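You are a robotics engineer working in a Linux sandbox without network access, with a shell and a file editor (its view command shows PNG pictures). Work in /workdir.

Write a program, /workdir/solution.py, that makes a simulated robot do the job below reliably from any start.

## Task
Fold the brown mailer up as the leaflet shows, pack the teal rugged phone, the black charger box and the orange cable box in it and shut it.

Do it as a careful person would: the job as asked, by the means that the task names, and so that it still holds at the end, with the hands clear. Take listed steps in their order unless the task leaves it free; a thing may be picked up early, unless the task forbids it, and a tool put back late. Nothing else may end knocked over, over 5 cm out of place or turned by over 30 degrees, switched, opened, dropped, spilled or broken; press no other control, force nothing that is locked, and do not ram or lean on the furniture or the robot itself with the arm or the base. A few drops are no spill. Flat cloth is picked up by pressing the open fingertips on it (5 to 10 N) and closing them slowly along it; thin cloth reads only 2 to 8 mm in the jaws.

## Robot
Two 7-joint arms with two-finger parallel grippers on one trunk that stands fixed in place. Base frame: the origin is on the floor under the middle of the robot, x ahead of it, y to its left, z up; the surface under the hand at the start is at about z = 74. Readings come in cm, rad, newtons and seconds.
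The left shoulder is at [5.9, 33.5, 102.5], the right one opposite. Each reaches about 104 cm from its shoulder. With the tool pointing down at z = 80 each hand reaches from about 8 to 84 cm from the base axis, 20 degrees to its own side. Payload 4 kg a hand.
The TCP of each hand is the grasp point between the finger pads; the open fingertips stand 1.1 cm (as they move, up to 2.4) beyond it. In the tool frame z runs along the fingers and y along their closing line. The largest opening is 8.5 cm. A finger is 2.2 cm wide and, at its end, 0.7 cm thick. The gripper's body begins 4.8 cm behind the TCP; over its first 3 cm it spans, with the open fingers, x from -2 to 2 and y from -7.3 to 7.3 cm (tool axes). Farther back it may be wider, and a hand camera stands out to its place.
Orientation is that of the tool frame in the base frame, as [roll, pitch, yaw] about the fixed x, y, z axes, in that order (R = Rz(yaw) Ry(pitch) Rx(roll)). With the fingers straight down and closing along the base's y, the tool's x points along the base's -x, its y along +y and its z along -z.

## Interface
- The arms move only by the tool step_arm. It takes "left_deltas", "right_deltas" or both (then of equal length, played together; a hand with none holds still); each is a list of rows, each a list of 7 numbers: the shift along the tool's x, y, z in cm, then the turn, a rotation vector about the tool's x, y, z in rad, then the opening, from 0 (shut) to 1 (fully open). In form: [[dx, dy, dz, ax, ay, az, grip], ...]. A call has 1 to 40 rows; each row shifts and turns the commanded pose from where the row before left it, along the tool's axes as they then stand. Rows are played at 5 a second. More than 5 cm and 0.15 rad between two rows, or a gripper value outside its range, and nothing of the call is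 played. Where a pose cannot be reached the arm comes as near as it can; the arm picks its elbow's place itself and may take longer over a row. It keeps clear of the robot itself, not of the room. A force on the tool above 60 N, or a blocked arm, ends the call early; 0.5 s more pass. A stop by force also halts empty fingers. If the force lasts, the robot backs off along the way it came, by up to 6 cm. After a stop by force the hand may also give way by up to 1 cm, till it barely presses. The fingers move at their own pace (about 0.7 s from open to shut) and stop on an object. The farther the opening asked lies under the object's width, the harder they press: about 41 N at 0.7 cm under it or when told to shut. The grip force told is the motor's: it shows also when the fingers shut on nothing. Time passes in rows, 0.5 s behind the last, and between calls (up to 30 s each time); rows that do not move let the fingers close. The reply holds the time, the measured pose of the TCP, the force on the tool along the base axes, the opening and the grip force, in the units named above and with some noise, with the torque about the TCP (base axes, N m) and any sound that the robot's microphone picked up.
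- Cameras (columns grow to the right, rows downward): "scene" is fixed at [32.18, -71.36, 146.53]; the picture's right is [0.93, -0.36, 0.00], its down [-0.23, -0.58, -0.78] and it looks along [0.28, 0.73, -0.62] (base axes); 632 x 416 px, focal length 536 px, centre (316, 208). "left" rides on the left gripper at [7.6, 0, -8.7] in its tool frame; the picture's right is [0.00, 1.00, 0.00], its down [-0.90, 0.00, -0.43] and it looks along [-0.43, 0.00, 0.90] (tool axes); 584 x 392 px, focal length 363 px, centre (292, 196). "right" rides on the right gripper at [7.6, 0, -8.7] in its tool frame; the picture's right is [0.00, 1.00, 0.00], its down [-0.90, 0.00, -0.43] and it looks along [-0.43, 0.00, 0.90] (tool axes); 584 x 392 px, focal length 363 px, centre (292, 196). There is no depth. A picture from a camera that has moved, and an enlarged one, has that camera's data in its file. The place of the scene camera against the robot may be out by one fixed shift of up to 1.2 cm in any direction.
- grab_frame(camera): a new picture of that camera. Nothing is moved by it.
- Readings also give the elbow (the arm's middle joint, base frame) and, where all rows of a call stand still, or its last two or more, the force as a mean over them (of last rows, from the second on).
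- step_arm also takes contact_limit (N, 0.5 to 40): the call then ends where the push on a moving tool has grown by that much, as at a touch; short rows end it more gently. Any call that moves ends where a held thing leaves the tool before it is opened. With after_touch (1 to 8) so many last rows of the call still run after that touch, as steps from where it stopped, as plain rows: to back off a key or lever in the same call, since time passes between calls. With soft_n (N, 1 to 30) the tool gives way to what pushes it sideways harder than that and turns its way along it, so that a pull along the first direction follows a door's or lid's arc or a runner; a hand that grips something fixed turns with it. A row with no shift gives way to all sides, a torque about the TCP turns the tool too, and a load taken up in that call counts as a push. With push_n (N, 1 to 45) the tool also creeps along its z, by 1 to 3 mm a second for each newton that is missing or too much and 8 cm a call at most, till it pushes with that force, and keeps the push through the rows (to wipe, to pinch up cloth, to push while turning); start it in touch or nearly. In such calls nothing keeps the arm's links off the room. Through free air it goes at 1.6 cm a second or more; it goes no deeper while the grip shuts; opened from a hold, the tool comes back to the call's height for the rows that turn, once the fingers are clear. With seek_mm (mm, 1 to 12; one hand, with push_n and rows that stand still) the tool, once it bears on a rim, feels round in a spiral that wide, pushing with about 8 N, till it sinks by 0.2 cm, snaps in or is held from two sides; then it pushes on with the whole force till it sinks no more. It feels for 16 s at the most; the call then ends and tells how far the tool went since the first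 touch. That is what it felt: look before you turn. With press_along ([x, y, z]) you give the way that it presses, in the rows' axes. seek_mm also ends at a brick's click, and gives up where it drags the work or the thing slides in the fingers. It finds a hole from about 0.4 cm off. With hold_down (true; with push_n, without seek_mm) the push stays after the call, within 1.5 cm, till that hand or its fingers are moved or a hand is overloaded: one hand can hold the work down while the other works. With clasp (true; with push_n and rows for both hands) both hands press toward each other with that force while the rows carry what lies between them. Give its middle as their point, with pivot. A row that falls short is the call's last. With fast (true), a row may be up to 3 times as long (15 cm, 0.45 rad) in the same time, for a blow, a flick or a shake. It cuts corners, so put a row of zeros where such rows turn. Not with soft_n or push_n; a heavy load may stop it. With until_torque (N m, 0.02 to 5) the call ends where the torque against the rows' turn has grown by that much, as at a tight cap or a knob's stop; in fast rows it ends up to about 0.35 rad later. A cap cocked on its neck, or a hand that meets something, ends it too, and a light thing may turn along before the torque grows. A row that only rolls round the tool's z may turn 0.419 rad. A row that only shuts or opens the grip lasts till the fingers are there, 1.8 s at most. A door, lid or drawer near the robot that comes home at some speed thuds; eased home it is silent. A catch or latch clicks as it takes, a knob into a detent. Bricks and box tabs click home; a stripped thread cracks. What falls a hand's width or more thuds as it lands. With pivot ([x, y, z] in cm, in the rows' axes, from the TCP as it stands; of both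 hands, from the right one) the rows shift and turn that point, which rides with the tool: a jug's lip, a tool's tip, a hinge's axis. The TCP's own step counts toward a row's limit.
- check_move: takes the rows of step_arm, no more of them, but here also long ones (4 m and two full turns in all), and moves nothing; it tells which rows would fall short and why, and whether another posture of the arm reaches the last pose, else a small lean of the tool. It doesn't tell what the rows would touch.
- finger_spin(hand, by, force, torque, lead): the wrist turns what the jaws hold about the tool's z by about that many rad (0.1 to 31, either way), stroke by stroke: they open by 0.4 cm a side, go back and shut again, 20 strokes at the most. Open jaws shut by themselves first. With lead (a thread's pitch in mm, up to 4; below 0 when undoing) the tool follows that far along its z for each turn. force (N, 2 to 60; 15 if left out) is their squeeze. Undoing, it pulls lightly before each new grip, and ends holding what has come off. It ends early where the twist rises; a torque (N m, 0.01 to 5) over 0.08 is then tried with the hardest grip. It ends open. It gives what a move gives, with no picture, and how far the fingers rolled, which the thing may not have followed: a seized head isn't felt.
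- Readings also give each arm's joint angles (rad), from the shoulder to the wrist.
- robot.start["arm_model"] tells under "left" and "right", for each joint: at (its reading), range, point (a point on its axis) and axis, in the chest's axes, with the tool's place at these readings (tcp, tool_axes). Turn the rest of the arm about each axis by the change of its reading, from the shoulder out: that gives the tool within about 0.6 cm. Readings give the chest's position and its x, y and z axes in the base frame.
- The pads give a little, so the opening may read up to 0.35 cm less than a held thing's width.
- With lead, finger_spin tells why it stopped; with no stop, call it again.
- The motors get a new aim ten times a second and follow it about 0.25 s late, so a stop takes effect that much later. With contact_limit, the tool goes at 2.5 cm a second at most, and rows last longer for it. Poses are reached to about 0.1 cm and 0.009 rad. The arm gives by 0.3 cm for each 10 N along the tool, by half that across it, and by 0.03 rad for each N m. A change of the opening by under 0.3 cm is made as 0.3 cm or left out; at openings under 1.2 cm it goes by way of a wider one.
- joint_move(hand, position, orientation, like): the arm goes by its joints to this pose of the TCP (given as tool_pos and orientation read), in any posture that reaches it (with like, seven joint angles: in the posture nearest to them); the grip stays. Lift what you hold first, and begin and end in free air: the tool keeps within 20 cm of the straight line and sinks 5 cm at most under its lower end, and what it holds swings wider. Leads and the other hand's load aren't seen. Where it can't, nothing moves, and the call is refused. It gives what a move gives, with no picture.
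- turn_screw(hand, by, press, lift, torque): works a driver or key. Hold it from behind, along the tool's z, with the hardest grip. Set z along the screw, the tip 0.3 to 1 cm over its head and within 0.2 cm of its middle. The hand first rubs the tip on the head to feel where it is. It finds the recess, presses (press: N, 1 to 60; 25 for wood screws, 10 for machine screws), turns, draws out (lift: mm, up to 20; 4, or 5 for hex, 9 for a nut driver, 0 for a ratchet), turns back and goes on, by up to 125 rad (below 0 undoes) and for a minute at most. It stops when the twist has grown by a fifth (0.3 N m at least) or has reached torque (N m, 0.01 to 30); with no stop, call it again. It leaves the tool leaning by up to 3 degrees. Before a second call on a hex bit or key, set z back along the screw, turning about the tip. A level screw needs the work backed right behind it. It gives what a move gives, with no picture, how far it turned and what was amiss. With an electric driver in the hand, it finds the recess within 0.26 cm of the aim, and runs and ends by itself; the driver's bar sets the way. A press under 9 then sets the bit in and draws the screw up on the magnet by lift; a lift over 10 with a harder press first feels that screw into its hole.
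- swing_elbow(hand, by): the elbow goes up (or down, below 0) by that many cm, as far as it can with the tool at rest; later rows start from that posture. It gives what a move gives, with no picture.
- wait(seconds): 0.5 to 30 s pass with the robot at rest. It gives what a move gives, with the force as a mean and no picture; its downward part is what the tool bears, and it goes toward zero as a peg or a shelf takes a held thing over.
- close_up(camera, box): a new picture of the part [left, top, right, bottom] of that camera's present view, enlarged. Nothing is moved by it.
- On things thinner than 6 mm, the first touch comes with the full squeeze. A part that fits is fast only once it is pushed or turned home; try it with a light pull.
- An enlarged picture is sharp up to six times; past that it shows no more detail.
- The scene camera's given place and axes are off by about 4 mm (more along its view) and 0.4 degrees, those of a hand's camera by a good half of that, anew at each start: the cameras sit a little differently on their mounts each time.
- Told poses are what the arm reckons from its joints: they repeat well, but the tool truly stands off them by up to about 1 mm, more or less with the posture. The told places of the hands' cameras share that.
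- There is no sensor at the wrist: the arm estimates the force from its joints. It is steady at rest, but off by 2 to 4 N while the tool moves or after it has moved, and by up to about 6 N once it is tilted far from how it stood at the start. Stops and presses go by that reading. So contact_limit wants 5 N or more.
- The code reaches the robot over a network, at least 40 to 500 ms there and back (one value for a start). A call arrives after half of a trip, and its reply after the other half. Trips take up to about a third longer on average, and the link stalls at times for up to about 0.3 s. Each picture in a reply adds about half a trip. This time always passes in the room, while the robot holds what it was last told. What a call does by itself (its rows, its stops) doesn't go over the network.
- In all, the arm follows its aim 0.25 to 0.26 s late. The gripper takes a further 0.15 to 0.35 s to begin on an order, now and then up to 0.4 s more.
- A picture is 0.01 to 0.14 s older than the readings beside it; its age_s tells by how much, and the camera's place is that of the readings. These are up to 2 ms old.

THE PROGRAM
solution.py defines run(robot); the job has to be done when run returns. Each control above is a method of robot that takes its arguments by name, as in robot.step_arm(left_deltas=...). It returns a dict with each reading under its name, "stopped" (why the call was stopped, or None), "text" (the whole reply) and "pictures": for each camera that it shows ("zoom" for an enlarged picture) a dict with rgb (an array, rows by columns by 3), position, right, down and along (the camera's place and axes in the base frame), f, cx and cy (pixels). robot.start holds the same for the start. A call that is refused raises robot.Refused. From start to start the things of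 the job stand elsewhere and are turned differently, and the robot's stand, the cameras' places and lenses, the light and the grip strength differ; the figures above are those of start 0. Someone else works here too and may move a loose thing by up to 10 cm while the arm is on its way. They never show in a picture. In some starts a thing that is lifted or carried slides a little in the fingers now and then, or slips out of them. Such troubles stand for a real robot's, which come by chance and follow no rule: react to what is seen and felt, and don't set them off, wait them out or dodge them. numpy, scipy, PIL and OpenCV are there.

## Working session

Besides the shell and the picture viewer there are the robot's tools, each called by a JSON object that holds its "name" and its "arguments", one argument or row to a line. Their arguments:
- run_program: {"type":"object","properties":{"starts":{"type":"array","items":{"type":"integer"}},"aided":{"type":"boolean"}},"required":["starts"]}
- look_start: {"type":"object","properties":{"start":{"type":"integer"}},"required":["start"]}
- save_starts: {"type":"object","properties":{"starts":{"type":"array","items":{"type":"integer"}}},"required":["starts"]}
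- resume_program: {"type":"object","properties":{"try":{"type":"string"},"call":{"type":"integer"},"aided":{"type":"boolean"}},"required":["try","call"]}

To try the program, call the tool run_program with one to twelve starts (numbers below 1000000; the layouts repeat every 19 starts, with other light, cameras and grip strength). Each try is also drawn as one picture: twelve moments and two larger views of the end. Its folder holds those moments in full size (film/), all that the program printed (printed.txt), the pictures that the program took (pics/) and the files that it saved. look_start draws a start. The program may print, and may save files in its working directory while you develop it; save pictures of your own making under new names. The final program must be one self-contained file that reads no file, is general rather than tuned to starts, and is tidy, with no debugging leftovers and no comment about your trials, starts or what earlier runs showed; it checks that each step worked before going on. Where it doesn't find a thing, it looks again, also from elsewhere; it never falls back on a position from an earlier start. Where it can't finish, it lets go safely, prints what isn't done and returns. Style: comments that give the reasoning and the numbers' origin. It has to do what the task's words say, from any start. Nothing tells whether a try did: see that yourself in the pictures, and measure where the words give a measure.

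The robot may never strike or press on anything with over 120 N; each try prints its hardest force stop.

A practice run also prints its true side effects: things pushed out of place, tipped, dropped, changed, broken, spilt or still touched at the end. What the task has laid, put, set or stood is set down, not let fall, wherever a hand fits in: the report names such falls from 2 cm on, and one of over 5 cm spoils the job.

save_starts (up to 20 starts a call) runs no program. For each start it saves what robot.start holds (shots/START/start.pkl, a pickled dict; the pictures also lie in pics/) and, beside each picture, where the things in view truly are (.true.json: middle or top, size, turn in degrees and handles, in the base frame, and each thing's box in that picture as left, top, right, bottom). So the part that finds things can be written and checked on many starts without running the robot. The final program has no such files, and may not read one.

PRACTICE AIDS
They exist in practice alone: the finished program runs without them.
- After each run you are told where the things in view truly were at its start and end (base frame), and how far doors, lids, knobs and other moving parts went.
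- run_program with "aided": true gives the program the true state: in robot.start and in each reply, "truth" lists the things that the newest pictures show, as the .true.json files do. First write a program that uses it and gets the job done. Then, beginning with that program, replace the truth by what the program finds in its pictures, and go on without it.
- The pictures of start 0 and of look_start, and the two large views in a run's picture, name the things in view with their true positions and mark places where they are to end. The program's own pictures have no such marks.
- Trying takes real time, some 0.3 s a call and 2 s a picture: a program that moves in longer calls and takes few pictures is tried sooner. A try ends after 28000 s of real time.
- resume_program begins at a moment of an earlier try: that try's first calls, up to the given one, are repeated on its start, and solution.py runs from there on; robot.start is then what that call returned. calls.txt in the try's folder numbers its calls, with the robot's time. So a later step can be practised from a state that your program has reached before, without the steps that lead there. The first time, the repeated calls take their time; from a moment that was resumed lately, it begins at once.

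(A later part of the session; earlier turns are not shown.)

```bash
cd /workdir; cat src/b_vision.py
```

```text
# ------------------------------------------------------------------------------------- pictures

def tool_pose(read, hand):
    return vec(*read[f'{hand}_tool_pos']), Rotation.from_euler('xyz', read[f'{hand}_orientation']).as_matrix()


def robot_balls(read):
    """Balls (x, y, z, radius) that cover both arms, to tell which pixels the robot hides."""
    balls = []
    for s, hand in NAME.items():
        p, R = tool_pose(read, hand)
        half = read[f'{hand}_gripper_width'] / 2
        tool = [(0, k * (half + y), z, r) for k in (-1, 1)
                for y, z, r in ((0.4, 1.3, 1.5), (0.4, -0.3, 1.5), (1.5, -2.5, 2.4))]
        tool += [(0, k * 4.3, -6, 3.4) for k in (-1, 1)] + [(0, 0, -z, 5) for z in range(10, 31, 4)]
        tool += [(7.6, 0, -8.7, 2.6), (4.5, 0, -17, 5.5), (-4.5, 0, -13.5, 3.8)]
        balls += [(*(p + R @ ball[:3]), ball[3]) for ball in tool]
        # The wrist lies 30.9 cm behind the TCP; the links are about 9 cm thick.
        joints = [vec(5.9, -33.5 * s, 102.5), vec(*read[f'{hand}_elbow']), p - 30.9 * R[:, 2]]
        balls += [(*q, 6.5) for a, b in zip(joints, joints[1:]) for q in np.linspace(a, b, 10)]
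    return np.array(balls)


class View:
    """One picture, sorted into colours, with the camera's place."""

    def __init__(self, camera, picture, read, error):
        self.camera, self.error = camera, error
        self.position = np.asarray(picture['position'], float)
        self.axes = np.array([picture[k] for k in ('right', 'down', 'along')], float)
        self.f, self.centre = picture['f'], vec(picture['cx'], picture['cy']) - 0.5
        rgb = np.asarray(picture['rgb'], np.float32)
        self.size = rgb.shape[1::-1]
        v, u = np.mgrid[2:self.size[1]:4, 2:self.size[0]:4]
        rays = np.dstack([u - self.centre[0], v - self.centre[1], np.full(u.shape, self.f)]) @ self.axes
        rays /= np.linalg.norm(rays, axis=2, keepdims=True)
        balls = robot_balls(read)
        offsets = balls[:, :3] - self.position
        tangents = (offsets ** 2).sum(1) - balls[:, 3] ** 2
        hidden = (rays @ offsets[tangents > 0].T > np.sqrt(tangents[tangents > 0])).any(2)
        self.open = cv2.resize(np.float32(~hidden), self.size, interpolation=cv2.INTER_NEAREST)

        # The grey table is the white reference, which takes out the light and the colour cast.
        spots = self.position + rays * ((TABLE - self.position[2]) / np.minimum(rays[..., 2:], -1e-3))
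        sample = rgb[v, u]
        grey = (np.ptp(sample, axis=2) < 0.2 * sample.max(2)) & (sample.max(2) > 50)
        table = grey & ~hidden & (abs(spots[..., 0] - 53) < 17) & (abs(spots[..., 1]) < 45)
        white = np.median(sample[table if table.sum() > 100 else grey], axis=0) if grey.any() else vec(160, 160, 160)
        rgb = rgb / np.float32(white)
        self.light = rgb.mean(2)
        # Warmth reads 0 on the table, 0.14 on the card, 0.45 on orange and -0.4 on teal, in sun
        # or shade. The 0.1 keeps the grain of black pixels from passing for a colour.
        warmth = (rgb[..., 0] - rgb[..., 2]) / (rgb.sum(2) + 0.1)
        self.colours = {
            'brown': ramp(warmth, 0.03, 0.11), 'orange': ramp(warmth, 0.22, 0.34), 'teal': ramp(warmth, -0.08, -0.2),
            'black': ramp(self.light, 0.5, 0.25) * ramp(abs(warmth), 0.2, 0.12),
            'table': ramp(self.light, 0.35, 0.5) * ramp(abs(warmth), 0.08, 0.04)}

    def project(self, points, error=None):
        """Pixels and depths. An error holds the camera's shift and turn in its own axes."""
        error = self.error if error is None else error
        d = ((points - self.position) @ self.axes.T - error[:3]) @ cv2.Rodrigues(np.radians(error[3:6]))[0]
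        depth = np.maximum(d[..., 2], 1.0)
        return self.centre + self.f * d[..., :2] / depth[..., None], depth

    def at(self, image, pixels):
        """The image's values at these pixels; 0 beyond its border."""
        flat = np.float32(pixels).reshape(-1, 1, 2)
        parts = [cv2.remap(image, flat[i:i + 30000], None, cv2.INTER_LINEAR) for i in range(0, len(flat), 30000)]
        return np.concatenate(parts).reshape(pixels.shape[:-1])

    def silhouette(self, solids, scale=1.0):
        image = np.zeros((int(self.size[1] * scale), int(self.size[0] * scale)), np.uint8)
        for solid in solids:
            pixels = np.clip((self.project(solid)[0] + 0.5) * scale - 0.5, -4000, 4000)
            cv2.fillConvexPoly(image, cv2.convexHull(np.int32(pixels * 16)), 1, shift=4)
        return image

    def outline(self, shape, state, reach):
        """Pair the model's outline with the colour edges within `reach` cm of it.

        Returns the edge points' numbers, their outward normals and the pixels found, and how
        many points were in plain view."""
        pixels, depth = self.project(shape.edges(state))
        way = self.project(shape.edges(state, 0.05))[0] - pixels
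        normal = way[:, ::-1] * (1, -1) / (np.linalg.norm(way, axis=1, keepdims=True) + 1e-9)
        drawn = np.float32(self.silhouette(shape.solids(state), 2))

        def covered(step):
            return self.at(drawn, (pixels + step * normal) * 2 + 0.5) > 0.5

        normal[covered(2)] *= -1
        seen = np.minimum(self.at(self.open, pixels - 4 * normal), self.at(self.open, pixels + 4 * normal)) > 0.9
        keep = np.flatnonzero(seen & covered(-2) & ~covered(0.8) & ~covered(3) & ~covered(6))
        if len(keep) < 5:
            return keep[:0], normal[:0], pixels[:0], 0
        span = max(3.0, reach * self.f / np.median(depth[keep]))
        steps = np.arange(-span - 2, span + 2, 0.5)
        line = pixels[keep, None] + steps[:, None] * normal[keep, None]
        # Look for a drop from the colour (2 px inside) to none (2 px outside); prefer near ones.
        drop = cv2.filter2D(self.at(self.colours[shape.colour], line), -1, vec(1, 1, 1, 1, 0, -1, -1, -1, -1)[None] / 4)
        drop *= cv2.erode(self.at(self.open, line), np.ones((1, 9), np.uint8))
        best = (drop - 0.2 * (steps / span) ** 2).argmax(1)
        rows = np.flatnonzero(drop[np.arange(len(keep)), best] > 0.45)
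        return keep[rows], normal[keep[rows]], line[rows, best[rows]], len(keep)


# -------------------------------------------------------------------------------------- fitting

# How far the cameras may be off (shift, turn), as the robot's description gives it, and how far
# blur may move a colour edge outward or inward.
CAMERA_SPREAD = {'scene': vec(0.9, 0.9, 1.0, 0.4, 0.4, 0.4, 0.08), 'left': vec(*[0.25] * 6, 0.08),
                 'right': vec(*[0.25] * 6, 0.08)}


def fit(views, shape, start, creases=(), reaches=(1.5, 0.7, 0.35), calibrate=False):
    """Refine a state on the outline in all views. With `calibrate`, the cameras' errors too.

    Returns the state and the share of the visible outline that agrees with it."""
    keys = ['x', 'y', 'yaw', *creases]
    cameras = {view.camera: view.error for view in views} if calibrate else {}
    prior = np.concatenate([[start.get(k, 0) for k in keys], np.zeros(7 * len(cameras))])
    spread = np.concatenate([[3, 3, 15], [8] * len(creases), *[CAMERA_SPREAD[c] for c in cameras]])
    values = np.concatenate([prior[:len(keys)], *cameras.values()])

    def state_of(values):
        return {**start, **dict(zip(keys, values))}

    def misses(values):
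        points = shape.edges(state_of(values))
        errors = dict(zip(cameras, values[len(keys):].reshape(-1, 7)))
        result = []
        for view, (index, normal, found, _) in zip(views, pairs):
            error = errors.get(view.camera, view.error)
            pixels, depth = view.project(points[index], error)
            result.append(((pixels - found) * normal).sum(1) * depth / view.f + error[6])
        return np.concatenate(result)

    def residuals(values):
        # Cauchy loss, so that false edges pull little. Neighbouring points share their errors,
        # so each is trusted to 0.25 cm only, though they scatter by less than 0.1.
        miss = misses(values) / scale
        return np.concatenate([np.sign(miss) * np.sqrt(np.log1p(miss ** 2)) * scale / 0.25, (values - prior) / spread])

    for reach in reaches:
        pairs = [view.outline(shape, state_of(values), reach) for view in views]
        scale = reach / 3
        values = least_squares(residuals, values, method='lm', x_scale=spread, max_nfev=12 * len(values)).x
        for error, new in zip(cameras.values(), values[len(keys):].reshape(-1, 7)):
            error[:] = new
    return state_of(values), (abs(misses(values)) < 0.25).sum() / max(40, sum(pair[3] for pair in pairs))


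def best_match(views, shape, states):
    """The state whose silhouette covers the most of the colour and the least of anything else."""
    scores = np.zeros(len(states))
    gains = [cv2.resize((2 * view.colours[shape.colour] - 1) * view.open, None, fx=0.5, fy=0.5,
                        interpolation=cv2.INTER_AREA) for view in views]
    for i, state in enumerate(states):
        solids = shape.solids(state)
        for view, gain in zip(views, gains):
            pixel = view.project(solids[0][0])[1] / view.f
            scores[i] += (view.silhouette(solids, 0.5) * gain).sum() * pixel ** 2
    return states[int(scores.argmax())]


def plan_view(views, colour, xs, ys, height):
    """A map of the colour on a level plane, the mean of the views that see each spot, and their number."""
    spots = np.dstack([*np.meshgrid(xs, ys), np.full((len(ys), len(xs)), TABLE + height)])
    total, count = np.zeros((2, len(ys), len(xs)), np.float32)
    for view in views:
        pixels = view.project(spots)[0]
        seen = view.at(view.open, pixels)
        total += seen * view.at(view.light if colour == 'light' else view.colours[colour], pixels)
        count += seen
    return total / np.maximum(count, 1e-3), count


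def search_mailer(views, state, count=4):
    """The few places within reach where the mailer, folded as in `state`, lies most fully on brown."""
    solids = MAILER.solids({**state, 'x': 0, 'y': 0, 'yaw': 0})
    points = np.vstack([0.7 * s[:len(s) // 2] + 0.3 * s.mean(0) for s in solids] + [s.mean(0) for s in solids])
    # Whatever is seen of it has to be brown; a place that no camera sees earns nothing.
    gains = [(view.colours['brown'] - 0.75) * view.open for view in views]

    def best(xs, ys, yaw):
        shifts = np.stack([*np.meshgrid(xs, ys), np.zeros((len(ys), len(xs)))], -1).reshape(-1, 1, 3)
        spots = points @ turn(Z, yaw).T + shifts
        scores = sum(view.at(gain, view.project(spots)[0]).sum(1) for view, gain in zip(views, gains))
        return scores.max(), *shifts[scores.argmax(), 0, :2], yaw

    near = np.linspace(-2, 2, 5)
    rough = [best(np.arange(24, 72, 2.5), np.arange(-28, 29, 2.5), yaw) for yaw in range(-180, 180, 8)]
    places = []
    for _, x, y, yaw in sorted((best(x + near, y + near, yaw) for _, x, y, yaw in rough), reverse=True):
        if all(abs(wrap(yaw - place['yaw'])) > 25 for place in places):
            places.append({**state, 'x': x, 'y': y, 'yaw': yaw})
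    return places[:count]


def search_item(views, item, edge, count=3):
    """The few places on the table with the item's colour over its footprint and bare table round it."""
    xs, ys = np.arange(edge - 4, 92, 0.5), np.arange(-62, 62, 0.5)
    colour = plan_view(views, item.colour, xs, ys, 0.7 * item.height)[0]
    bare = plan_view(views, 'table', xs, ys, 0.3 * item.height)[0] + plan_view(views, 'brown', xs, ys, CARD)[0]
    foreign = np.float32(np.maximum(ramp(bare, 0.6, 0.2), colour))
    grid = np.stack(np.meshgrid(*[np.arange(-10, 10.1, 0.5)] * 2), -1)
    scores = []
    for yaw in range(0, 180, 10):
        beyond = (abs(grid @ turn(Z, yaw)[:2, :2]) - (item.width / 2, item.length / 2)).max(-1)
        # The phone is teal only round its screen, and the boxes bear labels: the rim is what counts.
        rim, ring = np.float32((beyond < 0) & (beyond > -1)), np.float32((beyond > 1.5) & (beyond < 3))
        scores.append(cv2.filter2D(colour, -1, rim / rim.sum()) - cv2.filter2D(foreign, -1, ring / ring.sum()))
    scores, places = np.array(scores), []
    for _ in range(count):
        k, j, i = np.unravel_index(scores.argmax(), scores.shape)
        places.append({'x': xs[i], 'y': ys[j], 'yaw': 10 * k})
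        scores[:, max(0, j - 12):j + 12, max(0, i - 12):i + 12] = -9
    return places


def find_table_edge(views, x_inside):
    """The table's near edge as (x at y = 0, slope in degrees): the first long step from light to
    dark on the way from `x_inside` towards the robot."""
    xs, ys = np.arange(8, x_inside, 0.25), np.arange(-40, 40, 1.0)
    light, count = plan_view(views, 'light', xs, ys, 0)
    light[count < 0.5] = np.nan
    step = np.nan_to_num(light[:, 4:] - light[:, :-4])
    slopes = np.arange(-6, 6.1, 0.5)
    scores = np.array([np.median([np.roll(row, int(round(y * np.tan(np.radians(slope)) / 0.25)))
                                  for y, row in zip(ys, step)], axis=0) for slope in slopes])
    strong = np.flatnonzero(scores.max(0) > 0.1)
    if not len(strong):
        return None
    scores[:, :max(0, strong[-1] - 8)] = 0
    k, i = np.unravel_index(cv2.blur(scores, (3, 3)).argmax(), scores.shape)
    return xs[i + 2], slopes[k]
```

```bash
cd /workdir; cat src/c_motion.py; cat src/d_job.py; cat src/dbg.py; cat src/x1.py
```

```text
# --------------------------------------------------------------------------------------- motion

OPENING = 8.5
# Joint angles, the same for both arms, with the elbow up and every joint far from its limits.
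EASY_POSTURE = [-0.72, 0.46, -0.65, 1.65, -0.23, 1.18, -1.37]


def tip_reach(grip):
    """How far the fingertips stand beyond the TCP: they swing on 5.75 cm links, from 1.1 open to 2.4 shut."""
    return np.sqrt(5.75 ** 2 - (grip * OPENING / 2 - 0.57) ** 2) - 3.3


def aim(fingers, camera):
    """Tool axes with the fingers along one direction and the camera's side towards the other."""
    z = unit(fingers)
    x = unit(camera - z * (z @ camera))
    return np.column_stack([x, np.cross(z, x), z])


class Pose(NamedTuple):
    p: np.ndarray
    R: np.ndarray
    grip: float

    def shifted(self, by):
        return self._replace(p=self.p + by)

    def drawn_back(self, distance):
        return self.shifted(-distance * self.R[:, 2])


class Frame:
    """A thing's own axes, for writing poses in."""

    def __init__(self, state):
        self.origin, self.R = vec(state['x'], state['y'], TABLE), turn(Z, state['yaw'])

    def tip(self, point, R, grip=0.0):
        """The pose with the middle of the fingertips at `point`."""
        return Pose(self.origin + self.R @ (point - R[:, 2] * tip_reach(grip)), self.R @ R, grip)

    def pad(self, point, R, grip, side):
        """The pose with the lower edge of one pad at `point`: that of the finger towards `side`."""
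        return self.tip(point - R[:, 1] * np.sign(R[:, 1] @ side) * grip * OPENING / 2, R, grip)

    def local(self, point):
        return self.R.T @ (point - self.origin)


class Crease:
    """A crease through `point`; unbent, its panel runs along `flat` and its inner face looks along `inner`."""

    def __init__(self, point, flat, inner=Z):
        self.point, self.flat, self.inner = np.asarray(point, float), np.asarray(flat, float), inner

    def along(self, angle):
        return self.flat * np.cos(np.radians(angle)) + self.inner * np.sin(np.radians(angle))

    def normal(self, angle):
        return self.along(angle + 90)

    def at(self, angle, radius, out=CARD / 2):
        """A point on the panel's outer face, or `out` from its mid-plane."""
        return self.point + radius * self.along(angle) - out * self.normal(angle)

    def next(self, angle, length):
        """The crease at the panel's far end."""
        return Crease(self.at(angle, length, 0), self.along(angle), self.normal(angle))


class Link:
    """The robot, with its latest readings and what its microphone has heard."""

    def __init__(self, robot):
        self.robot, self.read, self.heard = robot, robot.start, ''

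    def call(self, control, **arguments):
        try:
            reply = getattr(self.robot, control)(**arguments)
        except self.robot.Refused as refusal:
            raise Snag(f'{control} was refused: {refusal}')
        if 'left_tool_pos' in reply:
            self.read = reply
        self.heard += reply.get('heard') or ''
        return reply


class Hand:
    def __init__(self, link, side):
        self.link, self.side, self.name = link, side, NAME[side]
        self.pose = Pose(*tool_pose(link.read, self.name), min(1.0, self.width / OPENING))

    @property
    def width(self):
        return self.link.read[f'{self.name}_gripper_width']

    @property
    def tip(self):
        p, R = tool_pose(self.link.read, self.name)
        return p + R[:, 2] * tip_reach(min(1.0, self.width / OPENING))

    def sync(self):
        """Take the measured pose as the commanded one; exact only where nothing presses on the tool."""
        self.pose = Pose(*tool_pose(self.link.read, self.name), self.pose.grip)

    def play(self, poses, **options):
        """One call, a row for each pose."""
        rows = []
        for a, b in zip([self.pose, *poses], poses):
            rows.append([*a.R.T @ (b.p - a.p), *Rotation.from_matrix(a.R.T @ b.R).as_rotvec(), b.grip])
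        reply = self.link.call('step_arm', **{f'{self.name}_deltas': np.array(rows).tolist()}, **options)
        self.pose = poses[-1]
        if reply['stopped'] or 'push_n' in options:
            self.sync()
        return reply['stopped']

    def move(self, *goals, step=4.5, hold=0.0, **options):
        """Go through the poses on straight lines, `step` cm a row at most, and stay `hold` seconds.

        Returns whether a contact_limit ended the move."""
        poses = []
        for a, b in zip([self.pose, *goals], goals):
            spin = Rotation.from_matrix(a.R.T @ b.R).as_rotvec()
            n = int(max(np.linalg.norm(b.p - a.p) / step, np.linalg.norm(spin) / 0.14) - 1e-6) + 1
            poses += [Pose(a.p + (b.p - a.p) * t, a.R @ Rotation.from_rotvec(spin * t).as_matrix(), b.grip)
                      for t in np.arange(1, n + 1) / n]
        poses += poses[-1:] * round(5 * hold)
        for _ in range(len(poses) // 40 + 4):
            rows, poses = poses[:40], poses[40:]
            stopped = self.play(rows, **options)
            if stopped and 'left the tool' in stopped:
                # Card that brushes both pads counts as held. Go on from the nearest row.
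                nearest = int(np.argmin([np.linalg.norm(row.p - self.pose.p) for row in rows]))
                poses = rows[nearest:] + poses
            elif stopped and 'contact_limit' in options:
                return True
            elif stopped:
                raise Snag(f'the {self.name} hand was stopped: {stopped}')
            if not poses:
                break
        # The arm gives about 1 cm under the hardest push used here.
        if np.linalg.norm(tool_pose(self.link.read, self.name)[0] - goals[-1].p) > 2.0:
            self.sync()
            raise Snag(f'the {self.name} hand fell short')
        return False

    def travel(self, *goals):
        """Like move, for long ways through free air: the wrist rolls the way that never points
        the camera at the shoulder, where the last joint has its stop."""
        poses = []
        for a, b in zip([self.pose, *goals], goals):
            (lean_a, heading_a), (lean_b, heading_b) = self.attitude(a), self.attitude(b)
            n = int((abs(heading_b - heading_a) + np.degrees(np.linalg.norm(lean_b - lean_a))) / 7.5
                    + np.linalg.norm(b.p - a.p) / 6) + 1
            for t in np.arange(1, n + 1) / n:
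                upright = aim(-Z, turn(Z, heading_a + t * (heading_b - heading_a)) @ X)
                lean = Rotation.from_rotvec(lean_a + t * (lean_b - lean_a)).as_matrix()
                poses.append(Pose(a.p + t * (b.p - a.p), lean @ upright, b.grip))
        self.move(*poses, step=4.9, hold=0.2)
        self.sync()

    def away(self, point):
        """The heading from the shoulder to a point."""
        return np.degrees(np.arctan2(point[1] + 33.5 * self.side, point[0] - 5.9))

    def attitude(self, pose):
        """The tool's lean from straight down, and the camera's heading with that lean taken out."""
        axis = np.cross(-Z, pose.R[:, 2])
        lean = axis / (np.linalg.norm(axis) + 1e-12) * np.arctan2(np.linalg.norm(axis), -pose.R[2, 2])
        x = Rotation.from_rotvec(-lean).apply(pose.R[:, 0])
        return lean, wrap(np.degrees(np.arctan2(x[1], x[0])), self.away(pose.p))

    def grip(self, grip, hold=0.6):
        self.move(self.pose._replace(grip=grip), hold=hold)

    def lower(self, depth, limit=6.0, step=0.25):
        """Go down gently until something is touched; tell whether it was."""
        return self.move(self.pose.shifted(-depth * Z), step=step, contact_limit=limit)

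    def press(self, force, seconds=0.6, along=-Z, **options):
        stopped = self.play([self.pose] * round(5 * seconds), push_n=force,
                            press_along=(self.pose.R.T @ along).tolist(), **options)
        if stopped:
            raise Snag(f'the {self.name} hand was stopped: {stopped}')

    def jump(self, pose):
        """Go by the joints into the easy posture: rows let the elbow and wrist drift, this resets them."""
        self.link.call('joint_move', hand=self.name, position=pose.p.tolist(),
                       orientation=Rotation.from_matrix(pose.R).as_euler('xyz').tolist(), like=EASY_POSTURE)
        self.sync()


# -------------------------------------------------------------------------------------- the job

WALL_TOP = CARD + OUTER                              # height of a finished side wall
LID_CREASE = vec(0, FLOOR_Y + 0.04, CARD / 2 + BACK)  # with the back wall upright


class Job:
    def __init__(self, robot):
        self.link = Link(robot)
        self.hands = {s: Hand(self.link, s) for s in NAME}
        self.errors = {camera: np.zeros(7) for camera in CAMERA_SPREAD}
        self.state = {'x': 48.0, 'y': 0.0, 'yaw': -90.0}  # the middle of the reach, until the mailer is found
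        self.views, self.edge, self.items = [], None, {}
        self.holder = None    # the hand that presses the mailer down
        self.parked = set()

    @property
    def box(self):
        return Frame(self.state)

    def use(self, side):
        """The hand of that side, about to leave its watch post."""
        self.parked.discard(side)
        return self.hands[side]

    # ---- looking

    def view(self, camera, around=None, span=70):
        """A new picture; of the scene camera, a close-up `span` cm wide round a point."""
        if around is None:
            picture = self.link.call('grab_frame', camera=camera)['pictures'][camera]
        else:
            (u, v), depth = self.scene.project(around)
            width, height = self.scene.size
            zoom = min(1.0, span * self.scene.f / depth / width)
            w, h = width * zoom / 2, height * zoom / 2
            u, v = np.clip(u, w, width - w), np.clip(v, h, height - h)
            box = [int(u - w), int(v - h), int(u + w), int(v + h)]
            picture = self.link.call('close_up', camera=camera, box=box)['pictures']['zoom']
        return View(camera, picture, self.link.read, self.errors[camera])

    def watch_pose(self, side, dx=0.0):
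        """Beside the mailer and 26 cm up, looking in at it from where the arm is out of the other's way."""
        p = vec(np.clip(self.state['x'] + 3, 42, 56) + dx, np.clip(self.state['y'], -8, 8) - 30 * side, TABLE + 26)
        return Pose(p, aim(vec(0, 0.53 * side, -1), -side * Y), 1.0)

    def park(self, side):
        if side not in self.parked:
            self.hands[side].jump(self.watch_pose(side))
            self.parked.add(side)

    def look(self, *guesses):
        """Find the mailer anew. Each guess is a list of crease settings, of which the best is taken."""
        for dx in (0, 10, -8):
            for side in self.parked if dx else ():
                self.hands[side].travel(self.watch_pose(side, dx))
            self.views = [self.view('left'), self.view('right'), self.view('scene', self.box.origin + 4 * Z)]
            state, agreed = self.explain(self.state, guesses)
            if agreed < 0.6:
                # Someone may have moved it.
                found = [self.explain(start, guesses, (3, 1.5)) for start in search_mailer(self.views, self.state)]
                state, agreed = max([(state, agreed), *found], key=lambda result: result[1])
            if agreed > 0.45:
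                self.state = state
                return
        raise GiveUp('the mailer is not to be seen as it should be')

    def explain(self, state, guesses, reaches=(1.5,)):
        standing = [name for name in ('front', 'back', 'lid') if state.get(name if name != 'lid' else 'back', 0) > 20]
        state = fit(self.views, MAILER, state, reaches=reaches)[0]
        for guess in guesses:
            state = best_match(self.views, MAILER, [{**state, **setting} for setting in guess])
        return fit(self.views, MAILER, state, standing)

    def survey(self):
        """Find the blank, the table's edge and the items, and learn how the cameras sit."""
        start = self.link.robot.start
        first = [View(camera, start['pictures'][camera], start, self.errors[camera]) for camera in self.errors]
        self.scene = first[0]
        for dx in (0, 10, -8):
            for side, hand in self.hands.items():
                hand.jump(self.watch_pose(side, dx))
                self.parked.add(side)
            views = [self.view(camera) for camera in self.errors]
            found = [fit(views, MAILER, state, reaches=(3, 1.5)) for state in search_mailer(views, {})]
            self.state, agreed = max(found, key=lambda result: result[1])
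            # The first pictures, from other angles, help unless the blank was moved since.
            before = fit(first[1:], MAILER, self.state, reaches=(3, 1.5))[0]
            still = np.hypot(before['x'] - self.state['x'], before['y'] - self.state['y']) < 1.2
            self.views = views + first[1:] * int(still) + [self.view('scene', self.box.origin + 5 * self.box.R[:, 1])]
            self.state, agreed = fit(self.views, MAILER, self.state, reaches=(2.5, 1.5, 0.7, 0.35), calibrate=True)
            self.edge = find_table_edge(views, self.box.origin[0] + 5 * self.box.R[0, 1] - 8)
            if agreed > 0.6 and self.edge:
                break
        else:
            raise GiveUp('the flat mailer was not found')
        views += [self.side_view(side) for side in self.hands]
        self.items = {item: self.spot_item(views, item) for item in (PHONE, CHARGER, CABLE)}

    def side_view(self, side, dx=0.0, dy=0.0):
        """A picture of the table beside the mailer, from 40 cm above."""
        hand = self.use(side)
        hand.travel(Pose(vec(self.edge[0] + 26 + dx, self.state['y'] - (43 + dy) * side, TABLE + 31), aim(-Z, -side * Y), 1.0))
        return self.view(hand.name)

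    def spot_item(self, views, item):
        found = [fit(views, item, state) for state in search_item(views, item, self.edge[0])]
        state, agreed = max(found, key=lambda result: result[1])
        return state if agreed > 0.5 else None

    # ---- holding the mailer down

    def pin(self, side, x, y):
        """Hold the mailer down with one shut fingertip on its floor, and see where it lies then."""
        for _ in range(3):
            if self.holder == side:
                if np.linalg.norm(self.box.local(self.hands[side].tip)[:2] - (x, y)) < 2:
                    return
                self.unpin()
                self.look()
            elif self.holder:
                self.unpin()
            self.park(-side)
            hand = self.use(side)
            spot = self.box.tip(vec(x, y, 1.2), aim(vec(-0.3 * side, 0, -1), side * X))
            hand.travel(spot.drawn_back(12).shifted(self.box.R @ vec(4 * side, -1, 3)), spot.drawn_back(10))
            if not hand.move(spot.drawn_back(4), step=2, contact_limit=12):
                hand.move(spot)
                hand.lower(1.5)
            # 32 N gives about 35 N of friction above and below; lifting an edge takes 10.
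            hand.press(32, hold_down=True)
            self.holder = side
            self.look()
        raise Snag('the mailer could not be held down')

    def unpin(self):
        if self.holder:
            hand, self.holder = self.hands[self.holder], None
            hand.move(hand.pose.drawn_back(11), hand.pose.drawn_back(14).shifted(self.box.R @ vec(12 * hand.side, -2, 2)))
            self.park(hand.side)

    def clear_hands(self):
        """Open the fingers a little and take both hands straight back and away."""
        for side in sorted(self.hands, key=lambda s: s == self.holder):
            hand = self.hands[side]
            if side not in self.parked:
                try:
                    hand.sync()
                    hand.grip(min(1.0, hand.width / OPENING + 0.12))
                    hand.move(hand.pose.drawn_back(7), step=2)
                    hand.move(hand.pose.shifted(max(0, TABLE + 22 - hand.tip[2]) * Z + self.box.R @ vec(8 * side, 0, 0)))
                    self.park(side)
                except Snag as snag:
                    print(f'While clearing the hands: {snag}')
        self.holder = None

    def step(self, name, action, check, tries=3):
        """Do the action until the check finds it done."""
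        for _ in range(tries):
            try:
                action()
            except Snag as snag:
                print(f'{name}: {snag}')
                self.clear_hands()
            if check():
                return
        raise GiveUp(f'{name} did not work')

    # ---- laying the blank square

    def best_place(self, depth, yaw):
        """The place `depth` cm from the table's edge, as central as the items leave room for."""
        def cost(state):
            crowding = 0.0
            for item, found in self.items.items():
                if found:
                    x, y, _ = Frame(state).local(vec(found['x'], found['y'], 0))
                    # The side flaps and the finger that lifts them; the ears, the lid and its wings.
                    gap = min(max(abs(x) - 25.5, abs(y) - 8), max(abs(x) - 16, abs(y - 8) - 21))
                    crowding += max(0, item.length / 2 + 1.5 - gap)
            return abs(state['y']) + 5 * crowding

        edge, slope = self.edge
        return min(({'x': edge + depth - y * np.tan(np.radians(slope)), 'y': y, 'yaw': yaw}
                    for y in np.arange(-12, 12.1, 1.0)), key=cost)

    def slide_to(self, goal):
        """Press both fingertips on the floor panel and slide the mailer; the pads grip better than the table."""
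        self.unpin()
        hand, start = self.use(LEFT), dict(self.state)
        angle = wrap(goal['yaw'] - start['yaw'])
        heading = hand.away(self.box.origin) - angle / 2 if abs(angle) > 25 else start['yaw'] - 90
        R = aim(-Z, turn(Z, heading - start['yaw']) @ X)
        hand.travel(self.box.tip(vec(0, -1, 13), R, 1.0), self.box.tip(vec(0, 0, 8), R, 1.0))
        hand.move(self.box.tip(1.2 * Z, R, 1.0))
        hand.lower(1.5)
        # It turns about the middle of the blank, 6 cm behind that of the floor, to sweep the least room.
        ends = [Frame(state).origin + 6 * Frame(state).R[:, 1] for state in (start, goal)]
        height = hand.tip[2] - TABLE
        poses = []
        for t in np.linspace(0, 1, int(max(abs(angle) / 4.5, np.linalg.norm(ends[1] - ends[0]))) + 3)[:40]:
            yaw = start['yaw'] + t * angle
            x, y, _ = ends[0] + t * (ends[1] - ends[0]) - 6 * turn(Z, yaw)[:, 1]
            self.state.update(x=x, y=y, yaw=yaw)
            poses.append(self.box.tip(height * Z, R, 1.0))
        hand.press(8)
        offset = (hand.pose.p - poses[0].p)[2] * Z
        hand.play([pose.shifted(offset) for pose in poses], push_n=8)
        hand.move(hand.pose.shifted(12 * Z))
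        self.park(LEFT)

    def square_up(self):
        # The finger that lifts the front wall lands 13 cm before the floor's middle, on the table;
        # any more margin would be taken from the room between the lid and the leaflet.
        goal = self.best_place(15.3, self.edge[1] - 90)

        def there():
            return (abs(self.state['x'] - goal['x']) < 1.2 and abs(self.state['y'] - goal['y']) < 3
                    and abs(wrap(self.state['yaw'] - goal['yaw'])) < 5)

        def check():
            self.park(RIGHT)
            self.look()
            return there()

        if not there():
            self.step('laying the blank square', lambda: self.slide_to(goal), check, 4)


# ---- dev only
import pickle,os,time
np.set_printoptions(precision=2,suppress=True,linewidth=220)
TR={}; FRESH=set(); NV=[0]
_call=Link.call
def call(self,control,**k):
    r=_call(self,control,**k); self.n=getattr(self,'n',0)+1
    if 'truth' in r:
        FRESH.clear()
        for t in r['truth']: TR[t['name']]=t; FRESH.add(t['name']); t['n']=self.n
    notes=[l[:130] for l in r.get('text','').split('\n') if any(w in l for w in('reach','leant','stopped')) and 'as much as' not in l and 'hardest' not in l]
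    if notes: print('   NOTE',self.n,notes)
    if r.get('heard'): print('   heard',self.n,r['heard'])
    return r
Link.call=call
TN={'front':'front wall','back':'back wall','lid':'lid','flap':'tuck flap'}
for _s in('left','right'): TN.update({f'{_s} outer':f'{_s} outer wall',f'{_s} top':f'{_s} wall top',f'{_s} inner':f'{_s} inner wall',f'{_s} front ear':f'{_s} front ear',f'{_s} back ear':f'{_s} back ear',f'{_s} wing':f'{_s} lid wing'})
_vi=View.__init__
def vi(self,camera,picture,read,error):
    _vi(self,camera,picture,read,error); self.raw=(camera,picture,{k:v for k,v in read.items() if k not in('pictures','truth')})
View.__init__=vi
def short(n): return ''.join(w[0] for w in n.split()) if ' ' in n else n
def report(job,tag,extra=''):
    s=job.state; n=job.link.n; m=TR.get('brown mailer'); o=f"#{n} t{job.link.read['t']:.0f} {tag} ({s['x']:.1f} {s['y']:.1f} {s['yaw']:.0f})"
    if m and n-m['n']<6: o+=f" err {s['x']-m['centre'][0]:.1f} {s['y']-m['centre'][1]:.1f} {wrap(s['yaw']-m['yaw']):.0f}"
    last=job.__dict__.setdefault('_last',{})
    for k,v in TN.items():
        t=TR.get('brown mailer '+v); t=t['now'] if t and n-t['n']<6 else None; e=s.get(k,0); le,lt=last.get(k,(0,0))
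        if abs(e-le)>3 or (t is not None and abs(t-lt)>2):
            o+=f" {short(k)}={e:.0f}"+('' if t is None else f"/{t:.0f}"); last[k]=(e,lt if t is None else t)
    print(o,extra)
def dump(job,tag,views,**k):
    NV[0]+=1
    pickle.dump(dict(tag=tag,views=[v.raw for v in views],errors=job.errors,state=dict(job.state),edge=job.edge,truth=dict(TR),n=job.link.n,**k),open(f'look{NV[0]:02d}.pkl','wb'))
_fit=fit; AG=[0]
def fit(*a,**k):
    r=_fit(*a,**k); AG[0]=r[1]; return r
_look=Job.look
def look(self,*g):
    before=dict(self.state)
    try: _look(self,*g)
    finally: dump(self,'look',self.views,before=before,guesses=g); report(self,'look',f'q{AG[0]:.2f}')
Job.look=look
_spot=Job.spot_item
def spot(self,views,item):
    r=_spot(self,views,item); t=TR.get(item.name); dump(self,'item',views,item=item.name)
    print('  ',item.name[:6],r and np.round([r['x'],r['y'],r['yaw']],1),r and t and np.round([r['x']-t['centre'][0],r['y']-t['centre'][1],wrap(2*(r['yaw']-t['yaw']))/2],1)); return r
Job.spot_item=spot
_survey=Job.survey
def survey(self):
    try: _survey(self)
    finally: dump(self,'survey',self.views); report(self,'survey',self.edge)
Job.survey=survey
def run(robot):
    job=Job(robot); job.survey(); print(job.edge,{i.name[:5]:s and np.round([s['x'],s['y'],s['yaw']],1) for i,s in job.items.items()})
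    job.square_up()
```

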